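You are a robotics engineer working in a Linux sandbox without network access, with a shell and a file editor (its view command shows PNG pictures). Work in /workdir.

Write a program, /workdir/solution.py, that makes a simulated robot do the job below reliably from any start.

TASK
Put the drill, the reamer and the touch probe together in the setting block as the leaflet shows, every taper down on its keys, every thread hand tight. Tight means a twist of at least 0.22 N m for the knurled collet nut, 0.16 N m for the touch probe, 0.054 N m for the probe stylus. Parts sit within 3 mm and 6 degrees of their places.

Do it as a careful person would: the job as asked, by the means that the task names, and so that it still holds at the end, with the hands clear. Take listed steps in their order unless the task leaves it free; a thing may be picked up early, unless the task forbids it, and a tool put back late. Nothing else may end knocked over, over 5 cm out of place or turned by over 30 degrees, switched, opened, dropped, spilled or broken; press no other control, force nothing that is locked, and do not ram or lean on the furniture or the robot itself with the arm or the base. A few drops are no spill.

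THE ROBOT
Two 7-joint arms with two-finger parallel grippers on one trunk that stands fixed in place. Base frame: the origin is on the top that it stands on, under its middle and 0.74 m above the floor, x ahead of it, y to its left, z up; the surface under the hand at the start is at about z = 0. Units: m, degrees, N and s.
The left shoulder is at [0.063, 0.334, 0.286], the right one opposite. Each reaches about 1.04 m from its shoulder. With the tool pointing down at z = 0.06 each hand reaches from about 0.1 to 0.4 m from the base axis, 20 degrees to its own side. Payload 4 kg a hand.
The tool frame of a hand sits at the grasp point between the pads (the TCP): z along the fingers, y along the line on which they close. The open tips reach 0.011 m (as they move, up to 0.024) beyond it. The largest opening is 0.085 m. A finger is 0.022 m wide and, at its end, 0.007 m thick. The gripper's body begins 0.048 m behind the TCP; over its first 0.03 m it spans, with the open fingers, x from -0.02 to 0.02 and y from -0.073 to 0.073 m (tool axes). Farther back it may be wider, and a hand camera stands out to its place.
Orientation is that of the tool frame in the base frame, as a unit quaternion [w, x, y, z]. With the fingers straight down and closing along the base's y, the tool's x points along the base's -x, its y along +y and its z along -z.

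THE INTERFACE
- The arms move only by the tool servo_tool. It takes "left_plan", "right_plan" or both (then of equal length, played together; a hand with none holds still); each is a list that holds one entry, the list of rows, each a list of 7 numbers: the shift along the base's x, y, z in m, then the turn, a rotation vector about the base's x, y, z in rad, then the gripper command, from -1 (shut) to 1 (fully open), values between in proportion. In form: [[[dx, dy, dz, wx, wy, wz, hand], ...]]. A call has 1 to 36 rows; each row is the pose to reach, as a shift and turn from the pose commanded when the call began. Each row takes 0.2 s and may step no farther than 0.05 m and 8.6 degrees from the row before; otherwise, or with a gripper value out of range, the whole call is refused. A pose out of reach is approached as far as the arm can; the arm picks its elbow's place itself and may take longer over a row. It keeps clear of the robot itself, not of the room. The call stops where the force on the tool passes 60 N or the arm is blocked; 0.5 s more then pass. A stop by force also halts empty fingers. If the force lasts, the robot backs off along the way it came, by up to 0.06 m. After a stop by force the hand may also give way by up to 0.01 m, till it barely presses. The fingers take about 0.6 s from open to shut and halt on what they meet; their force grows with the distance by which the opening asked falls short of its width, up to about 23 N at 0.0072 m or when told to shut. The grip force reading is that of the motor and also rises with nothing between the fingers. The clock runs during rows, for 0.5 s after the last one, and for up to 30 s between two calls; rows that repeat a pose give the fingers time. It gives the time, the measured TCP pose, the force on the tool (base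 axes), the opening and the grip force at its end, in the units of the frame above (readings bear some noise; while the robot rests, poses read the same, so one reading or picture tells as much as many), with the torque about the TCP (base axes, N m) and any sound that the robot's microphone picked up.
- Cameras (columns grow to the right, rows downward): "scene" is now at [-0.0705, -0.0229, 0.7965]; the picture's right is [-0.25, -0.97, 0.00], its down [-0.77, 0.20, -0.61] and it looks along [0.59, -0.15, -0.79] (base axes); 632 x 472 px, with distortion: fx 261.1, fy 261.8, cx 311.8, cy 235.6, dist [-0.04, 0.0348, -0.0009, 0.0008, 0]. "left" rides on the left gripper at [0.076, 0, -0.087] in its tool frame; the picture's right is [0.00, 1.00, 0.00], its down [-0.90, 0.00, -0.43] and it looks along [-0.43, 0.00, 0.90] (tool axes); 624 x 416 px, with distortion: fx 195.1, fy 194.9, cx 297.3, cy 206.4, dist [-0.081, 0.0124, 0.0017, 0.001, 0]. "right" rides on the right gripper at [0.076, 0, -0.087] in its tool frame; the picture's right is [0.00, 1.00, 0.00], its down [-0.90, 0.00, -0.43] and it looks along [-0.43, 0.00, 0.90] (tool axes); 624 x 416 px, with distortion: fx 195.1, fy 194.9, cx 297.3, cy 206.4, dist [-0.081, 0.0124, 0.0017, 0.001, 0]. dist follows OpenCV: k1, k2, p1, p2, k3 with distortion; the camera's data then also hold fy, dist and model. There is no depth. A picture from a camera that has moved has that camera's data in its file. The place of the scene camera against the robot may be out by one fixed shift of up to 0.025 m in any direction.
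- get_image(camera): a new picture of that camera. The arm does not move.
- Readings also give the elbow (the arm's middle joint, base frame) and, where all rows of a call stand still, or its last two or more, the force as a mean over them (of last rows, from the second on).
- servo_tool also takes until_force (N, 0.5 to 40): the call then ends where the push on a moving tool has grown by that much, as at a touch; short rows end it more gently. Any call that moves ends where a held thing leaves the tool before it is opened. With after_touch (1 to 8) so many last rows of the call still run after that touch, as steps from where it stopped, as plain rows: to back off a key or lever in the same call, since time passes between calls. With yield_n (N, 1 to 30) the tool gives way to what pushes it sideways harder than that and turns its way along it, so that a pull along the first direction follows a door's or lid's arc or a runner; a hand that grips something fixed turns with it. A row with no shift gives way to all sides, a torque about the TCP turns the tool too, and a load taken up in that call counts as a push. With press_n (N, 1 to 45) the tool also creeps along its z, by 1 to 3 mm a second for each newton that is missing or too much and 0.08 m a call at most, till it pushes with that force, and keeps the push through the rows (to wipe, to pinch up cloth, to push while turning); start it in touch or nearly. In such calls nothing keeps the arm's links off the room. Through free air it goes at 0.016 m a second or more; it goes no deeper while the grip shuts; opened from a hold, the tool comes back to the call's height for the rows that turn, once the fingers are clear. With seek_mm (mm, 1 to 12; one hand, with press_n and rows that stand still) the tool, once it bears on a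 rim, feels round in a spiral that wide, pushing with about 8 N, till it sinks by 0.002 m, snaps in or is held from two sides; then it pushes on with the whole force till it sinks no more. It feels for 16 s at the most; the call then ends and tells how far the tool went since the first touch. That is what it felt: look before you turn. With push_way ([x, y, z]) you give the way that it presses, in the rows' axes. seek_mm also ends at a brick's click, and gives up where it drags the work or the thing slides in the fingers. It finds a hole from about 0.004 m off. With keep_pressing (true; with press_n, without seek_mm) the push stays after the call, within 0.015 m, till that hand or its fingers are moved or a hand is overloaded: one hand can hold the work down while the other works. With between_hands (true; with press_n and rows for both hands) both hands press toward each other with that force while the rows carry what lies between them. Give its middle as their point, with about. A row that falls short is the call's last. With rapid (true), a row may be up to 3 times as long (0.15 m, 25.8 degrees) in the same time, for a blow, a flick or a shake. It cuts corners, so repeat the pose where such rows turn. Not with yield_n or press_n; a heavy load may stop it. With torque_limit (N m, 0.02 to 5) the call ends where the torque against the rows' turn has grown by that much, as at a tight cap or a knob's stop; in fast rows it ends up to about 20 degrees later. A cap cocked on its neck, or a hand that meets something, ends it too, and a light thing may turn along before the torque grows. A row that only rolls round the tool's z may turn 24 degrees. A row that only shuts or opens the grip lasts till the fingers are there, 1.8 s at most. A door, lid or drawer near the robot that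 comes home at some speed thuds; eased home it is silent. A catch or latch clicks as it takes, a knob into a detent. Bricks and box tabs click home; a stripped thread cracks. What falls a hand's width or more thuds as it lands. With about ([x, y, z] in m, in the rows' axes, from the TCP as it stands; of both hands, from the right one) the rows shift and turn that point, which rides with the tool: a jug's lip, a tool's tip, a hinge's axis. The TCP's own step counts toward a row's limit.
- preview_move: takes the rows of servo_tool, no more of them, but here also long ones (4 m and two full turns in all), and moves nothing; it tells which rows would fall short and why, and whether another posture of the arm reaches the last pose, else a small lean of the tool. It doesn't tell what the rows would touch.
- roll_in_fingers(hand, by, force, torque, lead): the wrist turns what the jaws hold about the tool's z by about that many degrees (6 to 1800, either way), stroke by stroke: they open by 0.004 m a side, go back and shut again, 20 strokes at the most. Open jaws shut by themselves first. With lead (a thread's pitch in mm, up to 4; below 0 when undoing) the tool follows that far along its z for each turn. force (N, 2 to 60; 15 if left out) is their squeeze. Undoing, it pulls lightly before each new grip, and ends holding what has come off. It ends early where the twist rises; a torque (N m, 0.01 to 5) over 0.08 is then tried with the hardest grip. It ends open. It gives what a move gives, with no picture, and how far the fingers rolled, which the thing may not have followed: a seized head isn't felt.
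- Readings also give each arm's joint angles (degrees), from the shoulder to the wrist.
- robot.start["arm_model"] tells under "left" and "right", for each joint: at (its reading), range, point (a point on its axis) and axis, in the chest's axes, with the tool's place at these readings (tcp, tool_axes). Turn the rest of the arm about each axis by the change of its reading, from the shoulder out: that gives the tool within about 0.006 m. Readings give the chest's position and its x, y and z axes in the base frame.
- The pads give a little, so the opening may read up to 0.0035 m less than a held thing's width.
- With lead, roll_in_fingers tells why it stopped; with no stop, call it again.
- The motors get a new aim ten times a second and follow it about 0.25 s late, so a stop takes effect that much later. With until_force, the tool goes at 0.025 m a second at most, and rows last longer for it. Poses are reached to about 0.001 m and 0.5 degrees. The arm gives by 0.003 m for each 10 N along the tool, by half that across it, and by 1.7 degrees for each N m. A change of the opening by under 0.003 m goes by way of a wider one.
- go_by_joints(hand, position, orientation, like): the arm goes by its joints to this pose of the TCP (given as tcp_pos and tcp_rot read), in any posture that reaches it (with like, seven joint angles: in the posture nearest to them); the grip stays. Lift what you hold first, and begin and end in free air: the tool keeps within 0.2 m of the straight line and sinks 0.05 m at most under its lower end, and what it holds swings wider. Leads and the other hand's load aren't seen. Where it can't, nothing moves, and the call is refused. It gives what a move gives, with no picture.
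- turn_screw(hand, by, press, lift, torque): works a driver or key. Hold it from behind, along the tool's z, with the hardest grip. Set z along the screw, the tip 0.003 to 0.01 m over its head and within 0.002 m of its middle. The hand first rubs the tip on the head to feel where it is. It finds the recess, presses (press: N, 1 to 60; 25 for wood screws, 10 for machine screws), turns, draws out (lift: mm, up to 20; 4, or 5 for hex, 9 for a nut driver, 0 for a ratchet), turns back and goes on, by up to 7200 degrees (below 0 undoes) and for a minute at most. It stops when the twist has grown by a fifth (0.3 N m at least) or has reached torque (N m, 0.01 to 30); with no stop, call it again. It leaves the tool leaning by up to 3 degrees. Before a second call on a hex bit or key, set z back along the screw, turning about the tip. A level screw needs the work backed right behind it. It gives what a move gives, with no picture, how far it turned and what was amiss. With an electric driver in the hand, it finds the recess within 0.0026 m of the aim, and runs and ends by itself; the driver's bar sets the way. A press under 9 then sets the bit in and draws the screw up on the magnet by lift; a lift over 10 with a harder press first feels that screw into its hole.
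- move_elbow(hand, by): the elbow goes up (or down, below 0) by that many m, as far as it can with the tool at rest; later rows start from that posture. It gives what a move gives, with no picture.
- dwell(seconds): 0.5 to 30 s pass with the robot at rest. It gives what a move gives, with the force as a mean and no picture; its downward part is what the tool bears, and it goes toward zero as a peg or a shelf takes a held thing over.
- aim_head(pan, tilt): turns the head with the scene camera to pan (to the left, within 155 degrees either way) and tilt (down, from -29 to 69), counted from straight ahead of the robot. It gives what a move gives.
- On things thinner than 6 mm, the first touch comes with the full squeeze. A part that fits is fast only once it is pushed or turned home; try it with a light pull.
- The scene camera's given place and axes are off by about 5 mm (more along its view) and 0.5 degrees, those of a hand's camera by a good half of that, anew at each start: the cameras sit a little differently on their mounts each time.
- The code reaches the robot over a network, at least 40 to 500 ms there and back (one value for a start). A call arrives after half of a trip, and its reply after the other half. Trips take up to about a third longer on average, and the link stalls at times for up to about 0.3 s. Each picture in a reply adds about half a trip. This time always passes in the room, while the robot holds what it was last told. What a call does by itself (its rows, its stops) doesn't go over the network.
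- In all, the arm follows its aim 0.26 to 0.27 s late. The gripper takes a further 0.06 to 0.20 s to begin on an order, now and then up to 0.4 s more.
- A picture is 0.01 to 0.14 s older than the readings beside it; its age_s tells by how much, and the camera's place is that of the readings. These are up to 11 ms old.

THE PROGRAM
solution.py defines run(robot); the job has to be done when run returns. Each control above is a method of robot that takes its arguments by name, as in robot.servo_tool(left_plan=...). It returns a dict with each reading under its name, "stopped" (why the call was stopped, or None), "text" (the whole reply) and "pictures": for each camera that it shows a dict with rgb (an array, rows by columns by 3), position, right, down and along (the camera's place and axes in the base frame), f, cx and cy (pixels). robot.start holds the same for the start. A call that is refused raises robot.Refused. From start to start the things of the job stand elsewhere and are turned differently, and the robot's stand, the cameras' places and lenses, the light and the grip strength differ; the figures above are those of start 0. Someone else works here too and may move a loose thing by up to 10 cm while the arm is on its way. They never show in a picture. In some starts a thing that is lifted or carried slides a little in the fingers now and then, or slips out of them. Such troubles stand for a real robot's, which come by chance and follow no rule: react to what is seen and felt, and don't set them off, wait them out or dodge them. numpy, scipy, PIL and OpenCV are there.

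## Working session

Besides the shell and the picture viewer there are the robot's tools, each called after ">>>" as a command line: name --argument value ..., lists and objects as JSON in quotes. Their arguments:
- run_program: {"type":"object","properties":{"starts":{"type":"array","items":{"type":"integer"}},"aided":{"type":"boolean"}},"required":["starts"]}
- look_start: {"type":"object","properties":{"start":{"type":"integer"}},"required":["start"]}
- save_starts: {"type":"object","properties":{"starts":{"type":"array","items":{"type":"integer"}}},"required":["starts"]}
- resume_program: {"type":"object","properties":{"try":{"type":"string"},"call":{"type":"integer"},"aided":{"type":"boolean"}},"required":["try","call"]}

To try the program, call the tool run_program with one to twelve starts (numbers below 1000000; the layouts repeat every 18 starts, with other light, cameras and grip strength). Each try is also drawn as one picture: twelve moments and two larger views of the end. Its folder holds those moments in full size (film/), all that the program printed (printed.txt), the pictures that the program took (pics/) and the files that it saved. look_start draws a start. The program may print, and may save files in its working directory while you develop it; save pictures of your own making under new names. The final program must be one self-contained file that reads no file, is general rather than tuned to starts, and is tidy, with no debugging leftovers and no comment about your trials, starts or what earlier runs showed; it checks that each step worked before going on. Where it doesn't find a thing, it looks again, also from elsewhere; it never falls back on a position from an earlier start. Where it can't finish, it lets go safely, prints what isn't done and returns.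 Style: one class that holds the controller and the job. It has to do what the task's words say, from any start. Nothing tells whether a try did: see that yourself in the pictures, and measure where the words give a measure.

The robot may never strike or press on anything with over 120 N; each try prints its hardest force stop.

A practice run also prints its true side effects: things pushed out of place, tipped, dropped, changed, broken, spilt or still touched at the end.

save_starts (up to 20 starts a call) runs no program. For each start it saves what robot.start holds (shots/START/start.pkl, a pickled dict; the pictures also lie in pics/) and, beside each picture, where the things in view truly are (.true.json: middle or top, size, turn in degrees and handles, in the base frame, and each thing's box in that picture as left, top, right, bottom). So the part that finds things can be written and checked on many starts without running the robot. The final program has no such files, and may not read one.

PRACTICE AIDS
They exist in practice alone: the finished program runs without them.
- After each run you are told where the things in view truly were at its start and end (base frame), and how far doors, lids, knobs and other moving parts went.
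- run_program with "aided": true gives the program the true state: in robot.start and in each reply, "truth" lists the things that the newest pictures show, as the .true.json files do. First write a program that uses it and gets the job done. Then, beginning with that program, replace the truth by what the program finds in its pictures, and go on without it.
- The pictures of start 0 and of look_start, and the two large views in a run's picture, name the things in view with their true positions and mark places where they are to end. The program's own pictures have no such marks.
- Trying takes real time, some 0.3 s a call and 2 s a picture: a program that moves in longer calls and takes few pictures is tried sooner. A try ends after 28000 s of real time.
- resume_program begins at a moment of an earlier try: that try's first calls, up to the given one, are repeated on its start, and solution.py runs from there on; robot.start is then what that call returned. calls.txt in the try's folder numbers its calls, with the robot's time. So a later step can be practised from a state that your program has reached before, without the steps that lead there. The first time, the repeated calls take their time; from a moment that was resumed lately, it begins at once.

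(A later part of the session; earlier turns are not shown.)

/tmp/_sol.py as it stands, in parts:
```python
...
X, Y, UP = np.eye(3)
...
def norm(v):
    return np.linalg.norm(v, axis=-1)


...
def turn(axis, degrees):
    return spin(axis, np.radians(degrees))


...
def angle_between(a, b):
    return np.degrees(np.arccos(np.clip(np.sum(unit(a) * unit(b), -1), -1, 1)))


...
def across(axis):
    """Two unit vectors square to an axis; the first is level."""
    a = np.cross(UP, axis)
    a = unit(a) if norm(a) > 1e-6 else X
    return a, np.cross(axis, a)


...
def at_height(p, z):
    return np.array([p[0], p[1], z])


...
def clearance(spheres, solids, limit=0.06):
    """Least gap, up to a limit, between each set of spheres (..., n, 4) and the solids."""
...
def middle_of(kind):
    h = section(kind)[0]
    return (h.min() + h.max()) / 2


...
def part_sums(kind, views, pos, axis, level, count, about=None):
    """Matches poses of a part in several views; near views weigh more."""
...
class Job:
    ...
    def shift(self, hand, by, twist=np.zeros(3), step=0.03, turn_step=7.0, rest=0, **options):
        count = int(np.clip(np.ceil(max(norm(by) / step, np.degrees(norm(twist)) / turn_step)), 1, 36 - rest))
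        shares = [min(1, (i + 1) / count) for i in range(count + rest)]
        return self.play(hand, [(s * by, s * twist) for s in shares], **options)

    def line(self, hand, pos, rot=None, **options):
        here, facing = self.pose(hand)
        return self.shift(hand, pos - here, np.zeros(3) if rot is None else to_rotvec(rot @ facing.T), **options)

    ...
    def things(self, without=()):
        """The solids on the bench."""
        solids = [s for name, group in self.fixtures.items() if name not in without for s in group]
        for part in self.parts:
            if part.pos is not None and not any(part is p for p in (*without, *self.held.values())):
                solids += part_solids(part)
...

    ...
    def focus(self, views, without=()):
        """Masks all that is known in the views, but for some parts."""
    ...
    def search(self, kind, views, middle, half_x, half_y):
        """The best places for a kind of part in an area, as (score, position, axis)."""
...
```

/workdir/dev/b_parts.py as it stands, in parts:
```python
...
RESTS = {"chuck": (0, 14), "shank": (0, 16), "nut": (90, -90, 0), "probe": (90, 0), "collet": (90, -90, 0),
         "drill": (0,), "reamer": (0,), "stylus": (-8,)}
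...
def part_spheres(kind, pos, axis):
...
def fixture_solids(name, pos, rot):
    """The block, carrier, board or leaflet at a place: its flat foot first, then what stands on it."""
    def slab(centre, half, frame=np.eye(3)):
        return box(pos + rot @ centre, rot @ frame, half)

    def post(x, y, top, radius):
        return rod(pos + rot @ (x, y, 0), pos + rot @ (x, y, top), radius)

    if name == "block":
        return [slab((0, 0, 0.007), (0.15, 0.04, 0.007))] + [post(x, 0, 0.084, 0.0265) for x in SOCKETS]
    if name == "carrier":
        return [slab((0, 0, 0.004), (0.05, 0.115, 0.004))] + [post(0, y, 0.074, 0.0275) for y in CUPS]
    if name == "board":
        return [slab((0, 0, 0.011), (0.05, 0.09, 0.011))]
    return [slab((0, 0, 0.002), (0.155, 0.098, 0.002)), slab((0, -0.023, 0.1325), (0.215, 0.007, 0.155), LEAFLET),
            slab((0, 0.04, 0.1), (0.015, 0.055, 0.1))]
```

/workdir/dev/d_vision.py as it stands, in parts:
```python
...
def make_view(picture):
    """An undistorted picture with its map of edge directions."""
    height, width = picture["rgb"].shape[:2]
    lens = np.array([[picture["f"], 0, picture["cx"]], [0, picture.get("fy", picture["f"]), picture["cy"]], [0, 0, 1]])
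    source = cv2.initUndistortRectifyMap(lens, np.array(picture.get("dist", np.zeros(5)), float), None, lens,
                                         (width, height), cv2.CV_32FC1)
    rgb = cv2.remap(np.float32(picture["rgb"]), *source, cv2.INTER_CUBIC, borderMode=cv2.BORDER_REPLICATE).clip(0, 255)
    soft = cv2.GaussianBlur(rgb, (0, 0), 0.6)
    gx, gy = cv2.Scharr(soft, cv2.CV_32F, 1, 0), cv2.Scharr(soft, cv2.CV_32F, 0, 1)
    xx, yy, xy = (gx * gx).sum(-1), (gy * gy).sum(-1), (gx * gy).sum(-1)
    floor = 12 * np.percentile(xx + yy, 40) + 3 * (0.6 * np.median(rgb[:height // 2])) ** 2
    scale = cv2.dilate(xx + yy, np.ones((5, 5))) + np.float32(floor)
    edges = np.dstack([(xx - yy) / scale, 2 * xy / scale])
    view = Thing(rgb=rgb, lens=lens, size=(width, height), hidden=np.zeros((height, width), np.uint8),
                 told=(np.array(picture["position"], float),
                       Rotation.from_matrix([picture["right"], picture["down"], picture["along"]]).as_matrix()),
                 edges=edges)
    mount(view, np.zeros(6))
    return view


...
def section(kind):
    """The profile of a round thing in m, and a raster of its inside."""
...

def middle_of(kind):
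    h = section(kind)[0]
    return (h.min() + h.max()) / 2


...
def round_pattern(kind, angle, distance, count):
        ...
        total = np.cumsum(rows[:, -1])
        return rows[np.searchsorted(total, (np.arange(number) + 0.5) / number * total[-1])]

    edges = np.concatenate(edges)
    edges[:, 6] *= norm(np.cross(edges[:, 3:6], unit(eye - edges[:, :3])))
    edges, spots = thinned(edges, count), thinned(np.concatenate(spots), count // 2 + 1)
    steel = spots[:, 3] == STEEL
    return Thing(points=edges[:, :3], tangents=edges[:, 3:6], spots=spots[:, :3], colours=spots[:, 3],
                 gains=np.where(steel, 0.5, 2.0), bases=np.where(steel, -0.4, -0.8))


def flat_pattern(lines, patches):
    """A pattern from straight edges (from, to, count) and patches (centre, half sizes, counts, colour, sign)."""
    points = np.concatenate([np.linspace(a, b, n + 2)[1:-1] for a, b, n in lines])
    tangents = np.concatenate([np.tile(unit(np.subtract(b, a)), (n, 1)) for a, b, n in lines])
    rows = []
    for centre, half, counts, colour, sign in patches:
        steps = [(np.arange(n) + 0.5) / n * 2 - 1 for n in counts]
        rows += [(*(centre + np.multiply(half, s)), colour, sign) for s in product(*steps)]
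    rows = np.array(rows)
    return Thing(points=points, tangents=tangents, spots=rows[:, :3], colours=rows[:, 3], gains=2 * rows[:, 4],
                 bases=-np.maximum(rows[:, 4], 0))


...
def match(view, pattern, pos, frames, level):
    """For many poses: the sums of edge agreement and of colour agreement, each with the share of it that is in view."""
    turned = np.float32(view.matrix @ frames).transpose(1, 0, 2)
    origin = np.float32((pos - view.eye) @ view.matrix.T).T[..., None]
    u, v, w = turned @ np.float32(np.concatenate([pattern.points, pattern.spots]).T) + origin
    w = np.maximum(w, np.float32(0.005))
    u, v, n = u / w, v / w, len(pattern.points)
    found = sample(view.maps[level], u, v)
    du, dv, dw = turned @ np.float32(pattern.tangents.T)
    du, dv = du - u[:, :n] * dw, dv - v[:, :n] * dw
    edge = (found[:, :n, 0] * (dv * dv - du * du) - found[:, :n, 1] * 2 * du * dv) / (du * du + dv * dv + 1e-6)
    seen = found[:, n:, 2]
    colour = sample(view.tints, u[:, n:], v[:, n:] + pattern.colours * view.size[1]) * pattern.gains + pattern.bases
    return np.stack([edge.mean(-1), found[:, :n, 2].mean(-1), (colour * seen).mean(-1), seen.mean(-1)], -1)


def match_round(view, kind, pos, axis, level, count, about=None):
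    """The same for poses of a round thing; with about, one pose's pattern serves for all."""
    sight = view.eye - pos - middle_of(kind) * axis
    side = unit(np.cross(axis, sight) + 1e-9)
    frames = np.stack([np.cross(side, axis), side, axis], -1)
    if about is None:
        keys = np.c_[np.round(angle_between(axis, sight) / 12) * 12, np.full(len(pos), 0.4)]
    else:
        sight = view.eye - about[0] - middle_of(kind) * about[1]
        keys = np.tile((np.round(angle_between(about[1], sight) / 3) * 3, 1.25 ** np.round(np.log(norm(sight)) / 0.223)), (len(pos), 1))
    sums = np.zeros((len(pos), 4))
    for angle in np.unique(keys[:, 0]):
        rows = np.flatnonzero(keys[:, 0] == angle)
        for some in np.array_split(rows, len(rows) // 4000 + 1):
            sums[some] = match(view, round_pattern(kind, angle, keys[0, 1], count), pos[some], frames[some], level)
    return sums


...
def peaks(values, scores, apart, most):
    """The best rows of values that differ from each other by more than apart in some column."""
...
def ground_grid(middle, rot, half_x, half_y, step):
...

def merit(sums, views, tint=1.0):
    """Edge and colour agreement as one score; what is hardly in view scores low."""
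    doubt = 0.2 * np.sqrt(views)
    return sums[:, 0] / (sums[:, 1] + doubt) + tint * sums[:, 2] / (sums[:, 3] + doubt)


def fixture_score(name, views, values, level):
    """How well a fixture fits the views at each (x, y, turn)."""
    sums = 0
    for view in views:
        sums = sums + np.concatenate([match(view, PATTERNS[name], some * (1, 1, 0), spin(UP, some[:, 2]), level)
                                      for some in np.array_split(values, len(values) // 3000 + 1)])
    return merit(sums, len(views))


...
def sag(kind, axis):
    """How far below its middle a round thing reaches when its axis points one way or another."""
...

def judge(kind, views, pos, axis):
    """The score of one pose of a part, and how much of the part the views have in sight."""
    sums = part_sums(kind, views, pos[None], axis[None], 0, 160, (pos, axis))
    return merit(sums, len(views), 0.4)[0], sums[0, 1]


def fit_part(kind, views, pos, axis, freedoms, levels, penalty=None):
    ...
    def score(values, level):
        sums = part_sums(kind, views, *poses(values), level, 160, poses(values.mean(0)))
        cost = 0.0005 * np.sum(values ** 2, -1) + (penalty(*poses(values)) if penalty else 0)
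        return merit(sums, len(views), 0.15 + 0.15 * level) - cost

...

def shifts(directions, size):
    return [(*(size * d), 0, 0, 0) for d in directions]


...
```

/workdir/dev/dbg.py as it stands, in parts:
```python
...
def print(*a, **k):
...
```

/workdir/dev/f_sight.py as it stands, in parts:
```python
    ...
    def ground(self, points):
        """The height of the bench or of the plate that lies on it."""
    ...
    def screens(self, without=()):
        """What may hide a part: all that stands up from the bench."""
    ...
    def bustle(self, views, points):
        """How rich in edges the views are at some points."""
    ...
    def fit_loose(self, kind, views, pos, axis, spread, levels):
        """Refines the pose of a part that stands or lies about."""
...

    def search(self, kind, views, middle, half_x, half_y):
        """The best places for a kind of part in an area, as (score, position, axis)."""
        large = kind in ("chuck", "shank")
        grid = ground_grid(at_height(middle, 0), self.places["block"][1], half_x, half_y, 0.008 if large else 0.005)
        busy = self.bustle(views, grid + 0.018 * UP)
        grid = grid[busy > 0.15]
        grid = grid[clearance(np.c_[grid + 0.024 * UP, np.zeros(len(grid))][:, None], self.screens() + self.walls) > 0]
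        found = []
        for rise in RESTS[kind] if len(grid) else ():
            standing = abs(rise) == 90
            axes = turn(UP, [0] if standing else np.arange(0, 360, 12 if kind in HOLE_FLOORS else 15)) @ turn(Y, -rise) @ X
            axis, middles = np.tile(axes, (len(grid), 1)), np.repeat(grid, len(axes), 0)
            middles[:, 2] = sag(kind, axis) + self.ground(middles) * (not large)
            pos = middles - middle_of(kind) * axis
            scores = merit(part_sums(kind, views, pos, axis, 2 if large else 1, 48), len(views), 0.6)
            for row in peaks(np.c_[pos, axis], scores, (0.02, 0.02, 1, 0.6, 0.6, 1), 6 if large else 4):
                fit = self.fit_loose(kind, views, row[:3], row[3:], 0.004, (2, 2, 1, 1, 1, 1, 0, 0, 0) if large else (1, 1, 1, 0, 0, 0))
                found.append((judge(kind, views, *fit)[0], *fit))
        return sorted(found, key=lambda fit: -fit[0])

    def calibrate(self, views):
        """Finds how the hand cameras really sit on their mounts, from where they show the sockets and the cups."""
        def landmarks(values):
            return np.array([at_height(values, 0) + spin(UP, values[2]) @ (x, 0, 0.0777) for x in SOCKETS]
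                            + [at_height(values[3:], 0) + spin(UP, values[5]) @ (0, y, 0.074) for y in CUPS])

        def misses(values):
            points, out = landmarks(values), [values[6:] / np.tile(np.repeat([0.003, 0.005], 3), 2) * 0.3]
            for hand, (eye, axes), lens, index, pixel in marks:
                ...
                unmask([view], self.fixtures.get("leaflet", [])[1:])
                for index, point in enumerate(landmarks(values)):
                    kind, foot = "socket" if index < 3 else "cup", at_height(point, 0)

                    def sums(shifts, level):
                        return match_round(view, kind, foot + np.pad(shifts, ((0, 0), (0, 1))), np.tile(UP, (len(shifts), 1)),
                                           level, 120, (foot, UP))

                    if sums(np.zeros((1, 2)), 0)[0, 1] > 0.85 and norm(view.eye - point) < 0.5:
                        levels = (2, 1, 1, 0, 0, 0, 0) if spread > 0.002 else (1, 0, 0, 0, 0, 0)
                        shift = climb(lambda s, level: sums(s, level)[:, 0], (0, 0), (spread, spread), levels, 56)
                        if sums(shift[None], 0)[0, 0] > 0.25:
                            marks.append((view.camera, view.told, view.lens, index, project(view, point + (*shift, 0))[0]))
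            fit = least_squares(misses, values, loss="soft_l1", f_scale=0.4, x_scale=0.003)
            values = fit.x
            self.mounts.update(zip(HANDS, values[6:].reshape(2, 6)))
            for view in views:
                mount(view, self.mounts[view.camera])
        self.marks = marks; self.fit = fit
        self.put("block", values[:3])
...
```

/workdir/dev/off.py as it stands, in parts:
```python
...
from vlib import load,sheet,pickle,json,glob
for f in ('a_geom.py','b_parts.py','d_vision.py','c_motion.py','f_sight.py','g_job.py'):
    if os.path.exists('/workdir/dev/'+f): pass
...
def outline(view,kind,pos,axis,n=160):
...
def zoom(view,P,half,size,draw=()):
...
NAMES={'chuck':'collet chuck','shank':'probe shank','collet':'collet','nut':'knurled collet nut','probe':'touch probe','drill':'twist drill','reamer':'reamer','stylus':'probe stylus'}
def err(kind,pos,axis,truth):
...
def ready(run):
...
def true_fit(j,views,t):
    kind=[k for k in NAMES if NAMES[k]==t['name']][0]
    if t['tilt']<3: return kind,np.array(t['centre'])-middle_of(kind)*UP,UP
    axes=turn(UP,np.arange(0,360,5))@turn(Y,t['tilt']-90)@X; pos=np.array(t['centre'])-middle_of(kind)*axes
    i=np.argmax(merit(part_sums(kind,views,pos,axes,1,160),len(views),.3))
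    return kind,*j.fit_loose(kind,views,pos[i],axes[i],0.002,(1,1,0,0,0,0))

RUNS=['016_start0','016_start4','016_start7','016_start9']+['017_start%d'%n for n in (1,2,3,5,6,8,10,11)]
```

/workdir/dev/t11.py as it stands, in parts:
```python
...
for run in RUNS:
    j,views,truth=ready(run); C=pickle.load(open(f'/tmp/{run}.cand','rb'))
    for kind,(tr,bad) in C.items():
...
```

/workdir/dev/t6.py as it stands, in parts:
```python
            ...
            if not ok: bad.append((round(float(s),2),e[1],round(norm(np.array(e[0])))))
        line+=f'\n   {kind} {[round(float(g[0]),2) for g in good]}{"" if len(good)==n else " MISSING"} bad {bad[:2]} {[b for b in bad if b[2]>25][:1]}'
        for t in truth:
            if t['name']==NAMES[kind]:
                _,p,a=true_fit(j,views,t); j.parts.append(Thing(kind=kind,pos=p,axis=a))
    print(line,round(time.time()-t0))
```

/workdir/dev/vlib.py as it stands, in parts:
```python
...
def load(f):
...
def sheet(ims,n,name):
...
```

```bash
cd /workdir/dev; cat > t12.py <<'EOF'
import pickle,numpy as np,itertools
np.set_printoptions(precision=2,suppress=True,linewidth=200)
D={k:np.array(v) for k,v in pickle.load(open('/tmp/D.pkl','rb')).items()}
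def ratio(d,s):
    return np.array([s[(d[:,1]==r)&(d[:,0]==0)].max()/s[(d[:,1]==r)&(d[:,0]==1)].min() for r in range(12)])
for kind,d in D.items():
    r0,g0,r1,g1,busy,steel,col,seen=d[:,4:].T; res=[]
    for wr,lam,mu,ms,doubt in itertools.product((.4,.5,.6,.7,.85),(0,.25,.5),(0,.1,.2),(0,.1,.2),(.5,1,2,3)):
        s=(wr*r0+(1-wr)*g0-lam*abs(r0-g0)+mu*(col-.4)*(kind!='shank')+ms*(steel-.8)*(kind!='nut'))*seen/(seen+doubt)
        q=ratio(d,s); res.append((np.sort(q)[-3:].mean(),wr,lam,mu,ms,doubt,q))
    res.sort(key=lambda x:x[0]); print(kind)
    for x in res[:3]: print('  ',x[1:6],x[6])
    for x in res:
        if x[1:6] in((.7,0,.1,.1,2),(.6,0,.1,.1,2),(.6,.25,.1,.1,2)): print(' *',x[1:6],x[6])
EOF
python t12.py
```

```text
chuck
   (0.4, 0.25, 0, 0.1, 1) [0.37 0.21 0.56 0.53 0.53 0.48 0.55 0.31 0.33 0.6  0.31 0.5 ]
   (0.4, 0.25, 0, 0, 2) [0.45 0.23 0.54 0.59 0.51 0.47 0.56 0.32 0.29 0.56 0.36 0.49]
   (0.5, 0.25, 0, 0.1, 1) [0.37 0.24 0.55 0.55 0.56 0.47 0.59 0.33 0.34 0.58 0.31 0.51]
 * (0.6, 0, 0.1, 0.1, 2) [0.48 0.4  0.75 0.84 0.67 0.53 0.58 0.47 0.42 0.49 0.47 0.58]
 * (0.7, 0, 0.1, 0.1, 2) [0.46 0.44 0.75 0.88 0.71 0.52 0.58 0.51 0.44 0.48 0.47 0.59]
 * (0.6, 0.25, 0.1, 0.1, 2) [0.45 0.39 0.74 0.88 0.77 0.52 0.58 0.44 0.45 0.47 0.46 0.61]
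nut
   (0.85, 0.5, 0, 0, 0.5) [0.74 0.88 0.73 0.73 0.66 0.75 0.53 0.75 0.8  0.63 0.86 0.76]
   (0.85, 0.5, 0, 0.1, 0.5) [0.74 0.88 0.73 0.73 0.66 0.75 0.53 0.75 0.8  0.63 0.86 0.76]
   (0.85, 0.5, 0, 0.2, 0.5) [0.74 0.88 0.73 0.73 0.66 0.75 0.53 0.75 0.8  0.63 0.86 0.76]
 * (0.6, 0.25, 0.1, 0.1, 2) [0.89 1.15 0.94 0.87 1.05 0.93 0.78 0.86 0.94 0.78 1.05 1.03]
 * (0.7, 0, 0.1, 0.1, 2) [0.93 1.2  0.97 0.88 1.11 0.96 0.83 0.94 0.97 0.78 1.02 1.07]
 * (0.6, 0, 0.1, 0.1, 2) [0.96 1.24 1.02 0.89 1.15 0.98 0.86 1.   0.98 0.79 1.   1.09]
probe
   (0.85, 0.5, 0.1, 0.2, 0.5) [ 0.02  0.19  0.11  0.09 -0.07  0.16  0.    0.15  0.13  0.11  0.11  0.08]
   (0.85, 0.5, 0.1, 0.2, 1) [ 0.02  0.19  0.11  0.09 -0.06  0.16  0.    0.14  0.13  0.1   0.1   0.08]
   (0.85, 0.5, 0.1, 0.2, 2) [ 0.02  0.19  0.11  0.08 -0.03  0.17  0.    0.13  0.13  0.09  0.1   0.07]
 * (0.6, 0.25, 0.1, 0.1, 2) [0.06 0.36 0.19 0.09 0.19 0.16 0.05 0.31 0.19 0.11 0.1  0.18]
 * (0.7, 0, 0.1, 0.1, 2) [0.06 0.35 0.19 0.13 0.29 0.31 0.14 0.32 0.21 0.1  0.12 0.17]
 * (0.6, 0, 0.1, 0.1, 2) [0.05 0.37 0.21 0.14 0.29 0.24 0.09 0.37 0.26 0.12 0.11 0.2 ]
shank
   (0.4, 0.5, 0, 0, 2) [0.57 0.49 0.57 0.25 1.1  0.44 0.2  0.5  0.52 0.4  0.44 0.66]
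   (0.4, 0.5, 0.1, 0, 2) [0.57 0.49 0.57 0.25 1.1  0.44 0.2  0.5  0.52 0.4  0.44 0.66]
   (0.4, 0.5, 0.2, 0, 2) [0.57 0.49 0.57 0.25 1.1  0.44 0.2  0.5  0.52 0.4  0.44 0.66]
 * (0.6, 0.25, 0.1, 0.1, 2) [0.58 0.52 0.68 0.27 1.03 0.36 0.19 0.51 0.53 0.39 0.46 0.64]
 * (0.7, 0, 0.1, 0.1, 2) [0.69 0.55 0.76 0.28 0.97 0.37 0.25 0.52 0.63 0.39 0.51 0.67]
 * (0.6, 0, 0.1, 0.1, 2) [0.75 0.53 0.8  0.29 0.95 0.38 0.29 0.53 0.68 0.37 0.45 0.69]
collet
   (0.85, 0.25, 0, 0.2, 0.5) [0.71 0.87 0.98 0.79 0.8  0.9  1.03 1.05 1.02 0.81 1.19 0.84]
   (0.6, 0, 0, 0.2, 0.5) [0.76 0.87 0.99 0.79 0.8  0.9  1.03 1.05 1.02 0.81 1.19 0.84]
   (0.7, 0.25, 0.1, 0.2, 0.5) [0.67 0.88 1.03 0.77 0.83 0.81 1.03 1.09 0.99 0.83 1.15 0.83]
 * (0.6, 0.25, 0.1, 0.1, 2) [0.81 1.16 0.91 0.79 0.85 0.82 1.09 1.19 0.96 0.87 1.26 0.82]
 * (0.6, 0, 0.1, 0.1, 2) [1.01 1.42 0.76 0.91 1.01 0.88 1.12 1.16 1.22 0.89 1.42 0.98]
 * (0.7, 0, 0.1, 0.1, 2) [1.08 1.52 0.68 0.96 1.07 0.91 1.13 1.14 1.31 0.91 1.47 1.04]
```

```bash
cd /workdir/dev; cat > t12.py <<'EOF'
from off import *
np.set_printoptions(precision=2)
D={k:np.array(v) for k,v in pickle.load(open('/tmp/D.pkl','rb')).items()}
def sc(kind,d,wr=.6,lam=.25,mu=.1,ms=.1,doubt=2):
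    r0,g0,r1,g1,busy,steel,col,seen=d[:,4:].T
    return (wr*r0+(1-wr)*g0-lam*abs(r0-g0)+mu*(col-.4)*(kind!='shank')+ms*(steel-.8)*(kind!='nut'))*seen/(seen+doubt)
ims=[]
for kind in ('shank','collet'):
    d=D[kind]; s=sc(kind,d)
    for r,run in enumerate(RUNS):
        m=np.flatnonzero(d[:,1]==r); t=m[d[m,0]==1]; b=m[(d[m,0]==0)]; far=b[d[b,3]>0.02]; w=far[np.argmax(s[far])]
        print(kind,r,s[t],'far',s[w].round(2),d[w,2].round(),d[w,4:], 'near',s[b[d[b,3]<=0.02]][:3])
        if s[w]>0.66*s[t].min():
            j,views,truth=ready(run); C=pickle.load(open(f'/tmp/{run}.cand','rb')); p,a=C[kind][1][list(b).index(w)]
            for k in C:
                if k==kind: break
                j.parts+=[Thing(kind=k,pos=q,axis=c) for q,c in C[k][0]]
            j.focus(views)
            for v in sorted(views,key=lambda v:-part_sums(kind,[v],p[None],a[None],0,160,(p,a))[0,0])[:2]:
                v=Thing(**vars(v)); v.rgb=v.rgb*(0.6+0.4*v.open[...,None]); ims.append(zoom(v,p+middle_of(kind)*a,0.07,230,[(outline(v,kind,p,a,60),(0,255,0))]))
sheet(ims,8,'t12')
EOF
python t12.py | grep -v "^0\."
```

```text
shank 0 [0.09] far 0.05 80.0 [0.1  0.08 0.16 0.11 0.23 0.9  0.   2.03] near [0.05 0.04]
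shank 1 [0.1] far 0.05 75.0 [0.13 0.1  0.2  0.15 0.27 0.74 0.   1.87] near []
shank 2 [0.1] far 0.07 67.0 [0.08 0.26 0.09 0.31 0.17 0.95 0.   2.66] near []
shank 3 [0.14] far 0.04 67.0 [0.1  0.17 0.15 0.24 0.21 0.78 0.   1.06] near []
shank 4 [0.09] far 0.05 89.0 [0.11 0.15 0.18 0.23 0.3  0.72 0.   1.42] near [0.09]
shank 5 [0.13] far 0.05 101.0 [0.12 0.26 0.19 0.39 0.27 0.6  0.   1.24] near []
shank 6 [0.13] far 0.02 75.0 [0.06 0.12 0.08 0.19 0.2  0.81 0.   0.96] near []
shank 7 [0.13] far 0.07 108.0 [0.14 0.26 0.2  0.41 0.26 0.78 0.   1.51] near []
shank 8 [0.13] far 0.04 75.0 [0.08 0.12 0.11 0.18 0.25 0.78 0.   1.59] near [0.07]
shank 9 [0.12] far 0.05 87.0 [0.11 0.09 0.16 0.13 0.23 0.7  0.   2.23] near []
shank 10 [0.12] far 0.05 82.0 [0.11 0.05 0.15 0.09 0.28 0.81 0.   6.26] near []
shank 11 [0.11] far 0.05 73.0 [0.11 0.17 0.15 0.27 0.3  0.77 0.   1.5 ] near [0.07 0.04]
collet 0 [0.17 0.15] far 0.08 180.0 [0.18 0.29 0.26 0.38 0.32 0.86 0.   1.99] near [0.12 0.09]
collet 1 [0.13 0.2 ] far 0.03 97.0 [0.11 0.25 0.14 0.36 0.24 0.83 0.   1.1 ] near [0.15 0.11]
collet 2 [0.08 0.11] far 0.08 180.0 [0.25 0.25 0.37 0.41 0.33 0.71 0.   1.25] near [0.07]
collet 3 [0.16 0.17] far 0.06 180.0 [0.13 0.15 0.15 0.17 0.25 0.92 0.   3.27] near [0.13 0.11]
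collet 4 [0.23 0.17] far 0.06 0.0 [0.27 0.33 0.38 0.48 0.28 0.53 0.01 0.82] near [0.15 0.11]
collet 5 [0.18 0.16] far 0.08 180.0 [0.15 0.14 0.18 0.21 0.26 0.96 0.   3.82] near [0.13 0.12 0.13]
collet 6 [0.2  0.12] far 0.08 81.0 [0.14 0.22 0.2  0.34 0.31 0.89 0.12 2.65] near [0.13 0.1 ]
collet 7 [0.13 0.23] far 0.12 82.0 [0.24 0.23 0.38 0.35 0.32 0.75 0.11 2.97] near [0.16 0.12]
collet 8 [0.17 0.14] far 0.06 180.0 [0.24 0.27 0.36 0.4  0.28 0.46 0.   1.04] near [0.14 0.11]
collet 9 [0.19 0.16] far 0.09 180.0 [0.23 0.26 0.34 0.34 0.32 0.84 0.   1.88] near [0.14 0.14]
collet 10 [0.11 0.15] far 0.05 0.0 [0.19 0.21 0.26 0.28 0.29 0.8  0.02 1.04] near [0.14 0.1 ]
collet 11 [0.15 0.16] far 0.08 180.0 [0.18 0.29 0.27 0.44 0.34 0.83 0.   2.01] near [0.12 0.11]
```

View /workdir/view/t12.png

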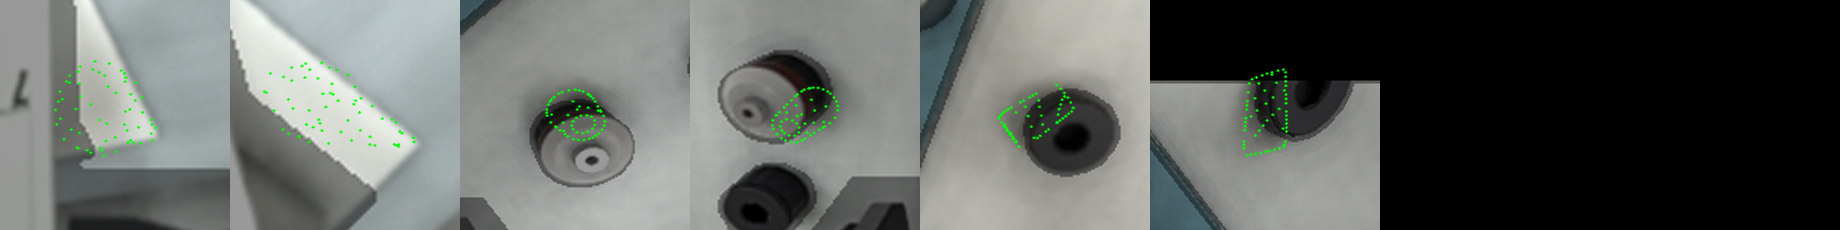

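```bash
cd /workdir/dev; python - <<'EOF'
s=open('b_parts.py').read()
s=s.replace("(0.155, 0.098, 0.002)","(0.214, 0.1, 0.002)")
open('b_parts.py','w').write(s)
s=open('d_vision.py').read()
s=s.replace("bases=np.where(steel, -0.4, -0.8))","bases=np.where(steel, -0.4, -0.8),\n                 groups=two_groups(np.abs(edges[:, 5]) > 0.01))")
s=s.replace("bases=-np.maximum(rows[:, 4], 0))","bases=-np.maximum(rows[:, 4], 0), groups=two_groups(np.abs(tangents[:, 0]) > 0.7))")
s=s.replace('''def middle_of(kind):''','''def two_groups(lengthwise):
    return np.float32(np.c_[lengthwise, ~lengthwise] / len(lengthwise))


def middle_of(kind):''')
s=s.replace('''    """For many poses: the sums of edge agreement and of colour agreement, each with the share of it that is in view."""''','''    """For many poses: how well lengthwise edges, cross edges and colours agree, then how much of each is in view."""''')
s=s.replace("    return np.stack([edge.mean(-1), found[:, :n, 2].mean(-1), (colour * seen).mean(-1), seen.mean(-1)], -1)",
"    return np.c_[edge @ pattern.groups, (colour * seen).mean(-1), found[:, :n, 2] @ pattern.groups, seen.mean(-1)]")
s=s.replace("np.zeros((len(pos), 4))","np.zeros((len(pos), 6))")
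a=s.index('def merit('); b=s.index('def fixture_score(')
s=s[:a]+'''def merit(sums, doubt, tint):
    """Edges and colours as one score. What is hardly in view scores low, and so do edges that all run one way."""
    along, cross, colour, seen_along, seen_cross, seen = sums.T
    edges = seen_along + seen_cross + doubt
    return (along + cross - np.abs(along * seen_cross - cross * seen_along) / edges) / edges + tint * colour / (seen + doubt)


'''+s[b:]
s=s.replace("return merit(sums, len(views))","return merit(sums, 0.2 * np.sqrt(len(views)), 1)")
s=s.replace("return merit(sums, len(views), 0.4)[0], sums[0, 1]","return merit(sums, doubt, 0.25)[0], sums[0, 3] + sums[0, 4]")
s=s.replace("def judge(kind, views, pos, axis):","def judge(kind, views, pos, axis, doubt=1.0):")
s=s.replace("return merit(sums, len(views), 0.15 + 0.15 * level) - cost","return merit(sums, 0.5, 0.12 + 0.15 * level) - cost")
s=s.replace("(np.round(angle_between(about[1], sight) / 3) * 3, 1.25 ** np.round(np.log(norm(sight)) / 0.223))","(np.round(angle_between(about[1], sight) / 4) * 4, np.exp(np.round(np.log(norm(sight)) * 2) / 2))")
open('d_vision.py','w').write(s)
s=open('f_sight.py').read()
s=s.replace("scores = merit(part_sums(kind, views, pos, axis, 2 if large else 1, 48), len(views), 0.6)","scores = merit(part_sums(kind, views, pos, axis, 2 if large else 1, 48), 1, 0.4)")
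s=s.replace('''                found.append((judge(kind, views, *fit)[0], *fit))''','''                if clearance(part_spheres(kind, *fit), solids) > -0.007:
                    found.append((judge(kind, views, *fit)[0], *fit))''')
s=s.replace('''        grid = grid[clearance(np.c_[grid + 0.024 * UP, np.zeros(len(grid))][:, None], self.screens() + self.walls) > 0]
        found = []''','''        solids, found = self.screens() + self.walls + self.trunk[:1], []
        grid = grid[clearance(np.c_[grid + 0.016 * UP, np.zeros(len(grid))][:, None], solids) > 0.002]''')
s=s.replace("if sums(np.zeros((1, 2)), 0)[0, 1] > 0.85 and","if sums(np.zeros((1, 2)), 0)[3:5].sum() > 0.85 and")
s=s.replace("level, 120, (foot, UP))\n","level, 120, (foot, UP)).T\n")
s=s.replace("sums(s, level)[:, 0], (0, 0)","sums(s, level)[:2].sum(0), (0, 0)").replace("if sums(shift[None], 0)[0, 0] > 0.25:","if sums(shift[None], 0)[:2].sum() > 0.22:")
open('f_sight.py','w').write(s)
s=open('off.py').read()
s=s.replace("merit(part_sums(kind,views,pos,axes,1,160),len(views),.3)","merit(part_sums(kind,views,pos,axes,1,160),1,.3)")
open('off.py','w').write(s)
s=open('t6.py').read()
s=s.replace("        for t in truth:\n            if t['name']==NAMES[kind]:\n                _,p,a=true_fit(j,views,t); j.parts.append(Thing(kind=kind,pos=p,axis=a))","        for p,a in pickle.load(open(f'/tmp/{run}.cand','rb'))[kind][0]: j.parts.append(Thing(kind=kind,pos=p,axis=a))")
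s=s.replace("line+=f'\\n   {kind}","line+=f' | {kind}").replace(" bad {bad[:2]} {[b for b in bad if b[2]>25][:1]}"," {[b for b in bad if b[2]<=25][:1]}{[b for b in bad if b[2]>25][:1]}")
s=s.replace("print(line,","print(line.replace(', ',','),")
open('t6.py','w').write(s)
EOF
python -m cProfile -s tottime t6.py 0 | head -24
```

```text
0.6125146817227911 [np.float32(0.0), np.float32(0.4005313)]
016_start0 | chuck [0.24,0.22] [][(0.13,73,27)] | nut [0.58,0.56] [(0.49,180,2)][(0.18,0,99)] | probe [0.42] [(0.11,91,2)][(0.12,0,327)] | shank [] MISSING [(0.1,103,16)][(0.08,80,362)] | collet [0.29,0.25] [(0.18,180,2)][] 19
         6579773 function calls (6561146 primitive calls) in 20.824 seconds

   Ordered by: internal time

   ncalls  tottime  percall  cumtime  percall filename:lineno(function)
    17235    4.953    0.000    4.953    0.000 {remap}
     8089    4.329    0.001   10.009    0.001 _sol.py:543(match)
      826    1.486    0.002    1.809    0.002 _sol.py:472(thinned)
   192867    1.469    0.000    1.469    0.000 {method 'reduce' of 'numpy.ufunc' objects}
     5659    1.029    0.000   17.198    0.003 _sol.py:559(match_round)
      413    0.972    0.002    4.449    0.011 _sol.py:441(round_pattern)
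    56452    0.810    0.000    1.123    0.000 _index_tricks_impl.py:344(__getitem__)
    85919    0.473    0.000    1.201    0.000 _linalg.py:2623(norm)
      278    0.395    0.001    0.396    0.001 _shape_base_impl.py:676(dstack)
      362    0.337    0.001    0.337    0.001 {GaussianBlur}
    68029    0.269    0.000    0.953    0.000 _sol.py:22(unit)
    15003    0.259    0.000    0.736    0.000 numeric.py:1556(cross)
        7    0.176    0.025    1.271    0.182 _sol.py:404(unmask)
    91379    0.157    0.000    0.241    0.000 numeric.py:1420(normalize_axis_tuple)
   405489    0.148    0.000    0.148    0.000 {built-in method numpy.array}
     3872    0.126    0.000    0.126    0.000 {method 'copy' of 'numpy.ndarray' objects}
    17218    0.120    0.000    5.080    0.000 _sol.py:350(sample)
```

```bash
cd /workdir/dev; python - <<'EOF'
s=open('f_sight.py').read()
a=s.index("            for row in peaks(np.c_[pos, axis]"); b=s.index("                if clearance(part_spheres(kind, *fit)")
s=s[:a]+'''            for row in peaks(np.c_[pos, axis], scores, (0.02, 0.02, 1, 0.6, 0.6, 1), 5):
                start = (row[:3], row[3:]) if standing else slide(kind, views, row[:3], row[3:])
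                fit = self.fit_loose(kind, views, *start, 0.002, (1, 1, 1, 0, 0, 0, 0))
'''+s[b:]
open('f_sight.py','w').write(s)
s=open('d_vision.py').read()
s=s.replace('''def shifts(directions, size):''','''def slide(kind, views, pos, axis):
    """The best of the poses near that of a lying part, mostly along its length."""
    side = across(axis)[0]
    steps = np.array(list(product(np.linspace(-1, 1, 15), (-0.004, -0.002, 0, 0.002, 0.004), (-8, -4, 0, 4, 8))))
    axes = turn(UP, steps[:, 2]) @ axis
    places = (pos + middle_of(kind) * (axis - axes) + steps[:, 1:2] * side
              + steps[:, :1] * np.cross(side, UP) * 0.16 * np.ptp(section(kind)[0]))
    best = np.argmax(merit(part_sums(kind, views, places, axes, 1, 160, (pos, axis)), 0.5, 0.25))
    return places[best], axes[best]


def shifts(directions, size):''')
open('d_vision.py','w').write(s)
EOF
(python t6.py 0 1 2 3 4 5 > /tmp/a.txt &  python t6.py 6 7 8 9 10 11 > /tmp/b.txt; wait); cat /tmp/a.txt /tmp/b.txt | grep -v "^0\."
```

```text
016_start0 | chuck [0.23] MISSING [(0.21,85,4)][(0.1,79,270)] | nut [0.58,0.56] [(0.49,180,2)][(0.18,0,99)] | probe [0.42] [(0.11,90,2)][(0.12,0,327)] | shank [] MISSING [(0.1,94,15)][(0.08,75,362)] | collet [0.29,0.25] [(0.18,180,2)][] 45
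016_start4 | chuck [0.33,0.28] [(0.2,75,10)][(0.14,91,33)] | nut [0.63,0.48] [(0.53,180,1)][(0.16,0,101)] | probe [0.47] [(0.12,89,2)][(0.13,0,360)] | shank [0.15] [(0.11,79,5)][(0.08,90,681)] | collet [0.32,0.24] [(0.2,180,1)][(0.1,180,169)] 37
016_start7 | chuck [0.27,0.22] [(0.12,75,7)][(0.18,74,29)] | nut [0.63,0.6] [(0.52,180,2)][(0.18,0,83)] | probe [0.49] [(0.09,91,2)][(0.12,0,175)] | shank [0.15] [][(0.06,90,623)] | collet [0.21,0.2] [(0.17,92,2)][(0.2,92,88)] 41
016_start9 | chuck [0.34,0.22] [][(0.18,76,33)] | nut [0.6,0.58] [(0.48,180,2)][(0.16,180,253)] | probe [0.44] [][(0.17,0,350)] | shank [0.2] [][(0.07,71,292)] | collet [0.25,0.25] [(0.18,180,2)][(0.13,94,380)] 40
017_start1 | chuck [0.31,0.21] [][(0.18,74,33)] | nut [0.56,0.54] [(0.43,180,1)][(0.2,0,126)] | probe [0.43] [(0.1,88,2)][(0.08,0,376)] | shank [0.14] [(0.1,92,7)][(0.06,70,328)] | collet [0.37,0.28] [(0.25,180,1)][] 37
017_start2 | chuck [0.3,0.26] [(0.1,78,15)][(0.14,77,36)] | nut [0.58,0.57] [(0.46,180,2)][(0.17,0,153)] | probe [0.44] [(0.09,89,2)][(0.13,0,245)] | shank [0.17] [(0.09,91,7)][] | collet [0.37,0.27] [(0.2,180,1)][(0.13,180,489)] 46
017_start3 | chuck [0.29,0.25] [][(0.14,89,236)] | nut [0.64,0.61] [(0.49,180,1)][(0.16,180,348)] | probe [0.4] [][(0.1,0,505)] | shank [0.19] [][(0.06,75,545)] | collet [0.28,0.21] [(0.18,180,1)][(0.11,0,503)] 46
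017_start5 | chuck [0.32,0.31] [(0.26,82,3)][(0.14,91,39)] | nut [0.66,0.61] [(0.5,180,2)][(0.21,0,140)] | probe [0.41] [(0.1,90,1)][(0.11,0,315)] | shank [0.17] [(0.14,79,5)][(0.04,91,198)] | collet [0.32,0.24] [(0.2,180,1)][(0.1,180,212)] 39
017_start6 | chuck [0.29,0.29] [][(0.14,78,30)] | nut [0.55,0.53] [(0.48,180,1)][(0.18,0,238)] | probe [0.42] [][(0.07,0,351)] | shank [0.18] [(0.14,89,8)][(0.06,91,289)] | collet [0.27,0.27] [(0.19,180,0)][(0.08,83,399)] 49
017_start8 | chuck [0.32,0.29] [(0.18,95,4)][(0.18,75,30)] | nut [0.57,0.56] [(0.43,180,1)][(0.13,0,131)] | probe [0.45] [][(0.12,0,259)] | shank [0.18] [][(0.08,89,46)] | collet [0.29,0.29] [(0.22,180,1)][] 39
017_start10 | chuck [0.29,0.28] [][(0.13,91,35)] | nut [0.59,0.44] [(0.47,180,2)][] | probe [0.45] [][(0.13,0,192)] | shank [0.15] [][(0.07,75,31)] | collet [0.29,0.23] [(0.19,180,1)][(0.1,180,273)] 36
017_start11 | chuck [0.32,0.26] [][(0.17,75,30)] | nut [0.64,0.55] [(0.52,180,2)][(0.18,0,191)] | probe [0.44] [][(0.08,0,351)] | shank [0.16] [(0.12,83,5)][(0.07,74,470)] | collet [0.32,0.31] [(0.21,180,1)][(0.05,0,133)] 41
```

```bash
cd /workdir/dev; cat > t13.py <<'EOF'
from off import *
ims=[]
for r,kind in ((0,'shank'),(2,'collet')):
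    run=RUNS[r]; j,views,truth=ready(run); C=pickle.load(open(f'/tmp/{run}.cand','rb'))
    for k in C:
        if k==kind: break
        j.parts+=[Thing(kind=k,pos=q,axis=c) for q,c in C[k][0]]
    j.focus(views)
    for p,a in C[kind][0]: print('true',judge(kind,views,p,a),p,a)
    f=j.search(kind,views,j.work,0.55,0.33)
    for s,p,a in f[:4]:
        print(s,err(kind,p,a,truth),judge(kind,views,p,a)[1],p,a)
        for v in sorted(views,key=lambda v:-part_sums(kind,[v],p[None],a[None],0,160,(p,a))[0,:2].sum())[:2]:
            v=Thing(**vars(v)); v.rgb=v.rgb*(0.6+0.4*v.open[...,None]); ims.append(zoom(v,p+middle_of(kind)*a,0.07,230,[(outline(v,kind,p,a,60),(0,255,0))]))
sheet(ims,8,'t12')
EOF
python t13.py
```

```text
0.6125146817227911 [np.float32(0.0), np.float32(0.4005313)]
true (np.float64(0.12544249958451772), np.float64(5.712751797382305)) [ 0.4003 -0.0545  0.0223] [0.9606 0.0988 0.2596]
0.09762799834263387 ([12.9, -3.9, 7.0], 94, 75) 5.499224871850419 [ 0.413  -0.0561  0.0243] [ 0.9594  0.2748 -0.0636]
0.07892992452194851 ([-276.9, -233.9, 1.5], 75, 75) 2.2566453248945515 [ 0.1229 -0.2917  0.0222] [ 0.9282 -0.2643  0.2619]
0.0781921179372382 ([-279.4, -232.3, 4.0], 85, 75) 2.1999069993277724 [ 0.1204 -0.2907  0.0229] [ 0.9417 -0.3257  0.0847]
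0.06866310292619358 ([-258.5, -233.7, 4.6], 88, 75) 3.3369877822099374 [ 0.1326 -0.2782  0.023 ] [0.1046 0.9938 0.0372]
0.7732332585967867 [np.float32(0.0), np.float32(0.2767906)]
true (np.float64(0.14835740147393045), np.float64(4.184740881890497)) [ 0.531 -0.216  0.   ] [0. 0. 1.]
true (np.float64(0.20765062436894455), np.float64(3.230955298981535)) [ 0.209  -0.2623  0.0101] [-0.2108 -0.9731  0.0931]
0.20738325128304466 ([-0.6, -0.7, 0.7], 85, 83) 3.2232190256828 [ 0.2089 -0.2621  0.0102] [-0.2078 -0.9742  0.0877]
0.19625455151629415 ([-0.8, -1.4, 0.0], 0, 0) 4.186763651597157 [ 0.5302 -0.2174  0.    ] [0. 0. 1.]
0.19621299766521375 ([8.4, -87.3, -0.4], 92, 0) 2.245261561113128 [ 0.525  -0.3123  0.0172] [ 0.8493  0.5264 -0.0396]
0.17148883566332856 ([-0.4, 0.3, 2.1], 92, 83) 3.038229021683372 [ 0.2035 -0.2946  0.0137] [ 0.1269  0.9911 -0.0391]
```

View /workdir/view/t12.png

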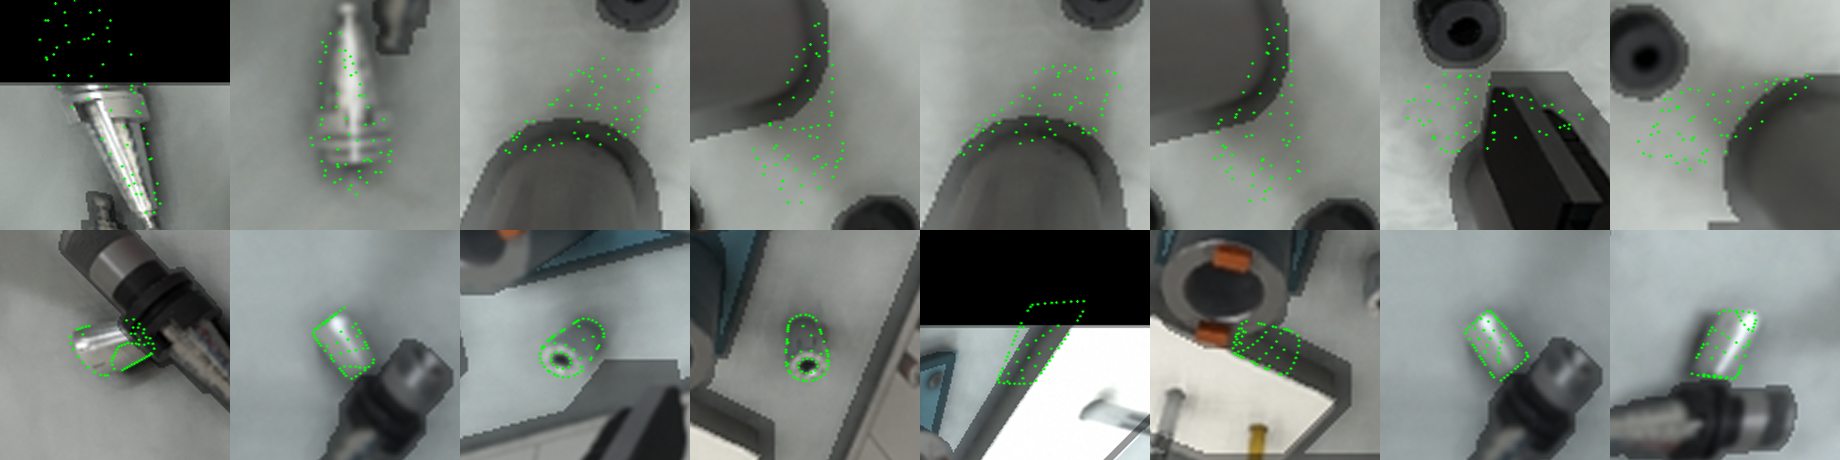

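```bash
cd /workdir/dev; python - <<'EOF'
s=open('d_vision.py').read()
s=s.replace('''    scale = cv2.dilate(xx + yy, np.ones((5, 5))) + np.float32(floor)
    edges = np.dstack([(xx - yy) / scale, 2 * xy / scale])''','''    shading = cv2.morphologyEx(cv2.blur(xx + yy, (3, 3)), cv2.MORPH_OPEN, np.ones((9, 9)))
    scale = cv2.dilate(xx + yy, np.ones((5, 5))) + np.float32(floor) + 4 * np.minimum(shading, np.float32(2 * floor))
    edges = np.dstack([(xx - yy) / scale, 2 * xy / scale])''')
a=s.index('def slide('); b=s.index('def shifts(')
s=s[:a]+'''def slide(kind, views, pos, axis):
    """The best of the poses near that of a lying part, mostly along its length."""
    side = across(axis)[0]
    rises = [0] + [rise - np.degrees(np.arcsin(axis[2])) for rise in RESTS[kind] if abs(rise) < 90]
    steps = np.array(list(product(np.linspace(-1, 1, 13), np.linspace(-0.004, 0.004, 5), np.linspace(-10, 10, 5), set(np.round(rises)))))
    axes = turn(UP, steps[:, 2]) @ turn(side, -steps[:, 3]) @ axis
    places = (pos + middle_of(kind) * (axis - axes) + steps[:, 1:2] * side + (sag(kind, axes) - sag(kind, axis))[:, None] * UP
              + steps[:, :1] * np.cross(side, UP) * 0.14 * np.ptp(section(kind)[0]))
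    best = np.argmax(merit(part_sums(kind, views, places, axes, 1, 100, (pos, axis)), 0.5, 0.25))
    return places[best], axes[best]


'''+s[b:]
open('d_vision.py','w').write(s)
s=open('f_sight.py').read()
a=s.index("    def search(self"); b=s.index("    def calibrate(")
s=s[:a]+'''    def search(self, kind, views, middle, half_x, half_y):
        """The best places for a kind of part in an area, as (score, position, axis)."""
        def polished(pos, axis, levels):
            fit = self.fit_loose(kind, views, *((pos, axis) if abs(axis[2]) > 0.999 else slide(kind, views, pos, axis)), 0.002, levels)
            return judge(kind, views, *fit)[0] * (clearance(part_spheres(kind, *fit), solids) > -0.007), *fit

        large = kind in ("chuck", "shank")
        solids, found = self.things() + self.walls + self.trunk[:1], []
        grid = ground_grid(at_height(middle, 0), self.places["block"][1], half_x, half_y, 0.008 if large else 0.005)
        grid = grid[self.bustle(views, grid + 0.018 * UP) > 0.14]
        grid = grid[clearance(np.c_[grid + 0.028 * UP, np.zeros(len(grid))][:, None], solids) > 0.002]
        for rise in RESTS[kind] if len(grid) else ():
            axes = turn(UP, [0] if abs(rise) == 90 else np.arange(0, 360, 12)) @ turn(Y, -rise) @ X
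            axis, middles = np.tile(axes, (len(grid), 1)), np.repeat(grid, len(axes), 0)
            middles[:, 2] = sag(kind, axis) + self.ground(middles) * (not large)
            pos = middles - middle_of(kind) * axis
            scores = merit(part_sums(kind, views, pos, axis, 2 if large else 1, 48), 1, 0.4)
            found += [polished(row[:3], row[3:], (1, 1, 1, 0, 0))
                      for row in peaks(np.c_[pos, axis], scores, (0.02, 0.02, 1, 0.6, 0.6, 1), 5)]
        found.sort(key=lambda fit: -fit[0])
        found += [polished(*fit[1:], (1, 1, 1, 0, 0, 0, 0, 0, 0)) for fit in found[:5]]
        return sorted(found, key=lambda fit: -fit[0])

'''+s[b:]
open('f_sight.py','w').write(s)
EOF
(python t6.py 0 1 2 3 4 5 > /tmp/a.txt &  python t6.py 6 7 8 9 10 11 > /tmp/b.txt; wait); cat /tmp/a.txt /tmp/b.txt | grep -v "^0\."
```

```text
016_start0 | chuck [0.21] MISSING [(0.0,77,13)][(0.09,89,273)] | nut [0.54,0.53] [(0.45,180,2)][(0.16,0,99)] | probe [0.39] [(0.09,90,2)][(0.12,0,326)] | shank [0.1] [][(0.04,92,344)] | collet [0.26,0.2] [(0.16,180,2)][(0.08,180,296)] 34
016_start4 | chuck [0.3,0.26] [(0.21,92,5)][(0.11,89,35)] | nut [0.61,0.46] [(0.52,180,1)][(0.14,0,101)] | probe [0.43] [(0.1,89,2)][(0.11,0,279)] | shank [0.13] [][(0.05,75,484)] | collet [0.3,0.21] [(0.19,180,1)][(0.08,83,76)] 24
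016_start7 | chuck [0.25,0.19] [][(0.16,74,29)] | nut [0.59,0.56] [(0.5,180,2)][(0.15,0,83)] | probe [0.44] [(0.07,89,2)][(0.12,0,173)] | shank [0.12] [][(0.05,76,31)] | collet [0.16,0.16] [(0.14,92,2)][(0.19,93,87)] 21
016_start9 | chuck [0.31,0.2] [(0.0,96,10)][(0.17,75,35)] | nut [0.57,0.55] [(0.45,180,2)][(0.13,180,253)] | probe [0.4] [][(0.11,0,348)] | shank [0.16] [][(0.05,73,286)] | collet [0.23,0.21] [(0.15,180,1)][(0.09,180,442)] 19
017_start1 | chuck [0.28,0.18] [][(0.15,75,31)] | nut [0.51,0.51] [(0.4,180,1)][(0.17,0,126)] | probe [0.39] [(0.08,88,2)][(0.08,0,457)] | shank [0.12] [(0.09,84,4)][(0.05,74,26)] | collet [0.33,0.25] [(0.23,180,0)][(0.06,0,247)] 23
017_start2 | chuck [0.27,0.23] [][(0.14,75,36)] | nut [0.54,0.53] [(0.43,180,2)][(0.15,0,153)] | probe [0.4] [(0.08,90,2)][(0.12,0,245)] | shank [0.14] [(0.0,88,25)][(0.05,90,290)] | collet [0.31,0.23] [(0.18,180,1)][(0.1,180,489)] 22
017_start3 | chuck [0.26,0.23] [][(0.13,74,32)] | nut [0.61,0.58] [(0.47,180,1)][(0.1,180,308)] | probe [0.36] [][(0.08,0,519)] | shank [0.15] [(0.05,93,9)][(0.05,73,316)] | collet [0.23,0.17] [(0.15,180,0)][(0.07,180,421)] 34
017_start5 | chuck [0.28,0.28] [(0.2,96,8)][(0.14,90,40)] | nut [0.62,0.57] [(0.47,180,2)][(0.18,0,140)] | probe [0.37] [(0.08,89,1)][(0.1,0,315)] | shank [0.15] [][(0.04,72,199)] | collet [0.28,0.18] [(0.18,180,1)][(0.13,89,236)] 23
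017_start6 | chuck [0.26,0.25] [][(0.13,78,30)] | nut [0.51,0.51] [(0.46,180,1)][(0.15,0,238)] | probe [0.38] [(0.05,89,1)][(0.07,0,352)] | shank [0.15] [(0.12,87,7)][(0.07,90,43)] | collet [0.23,0.22] [(0.16,180,1)][(0.07,180,275)] 23
017_start8 | chuck [0.29,0.26] [(0.15,92,6)][(0.16,75,32)] | nut [0.54,0.53] [(0.41,180,1)][(0.11,0,131)] | probe [0.42] [][(0.1,0,275)] | shank [0.14] [(0.09,74,8)][(0.06,77,41)] | collet [0.26,0.23] [(0.19,180,1)][(0.09,180,266)] 20
017_start10 | chuck [0.26,0.25] [][(0.12,91,33)] | nut [0.56,0.42] [(0.46,180,2)][(0.1,0,173)] | probe [0.42] [(0.03,94,2)][(0.13,0,193)] | shank [0.13] [(0.06,90,11)][(0.05,86,30)] | collet [0.26,0.19] [(0.17,180,1)][(0.08,180,317)] 22
017_start11 | chuck [0.28,0.22] [][(0.16,75,31)] | nut [0.59,0.51] [(0.49,180,2)][(0.15,0,192)] | probe [0.38] [(0.04,90,2)][(0.07,0,321)] | shank [0.14] [(0.1,82,5)][(0.07,89,44)] | collet [0.27,0.27] [(0.19,180,1)][(0.09,180,268)] 20
```

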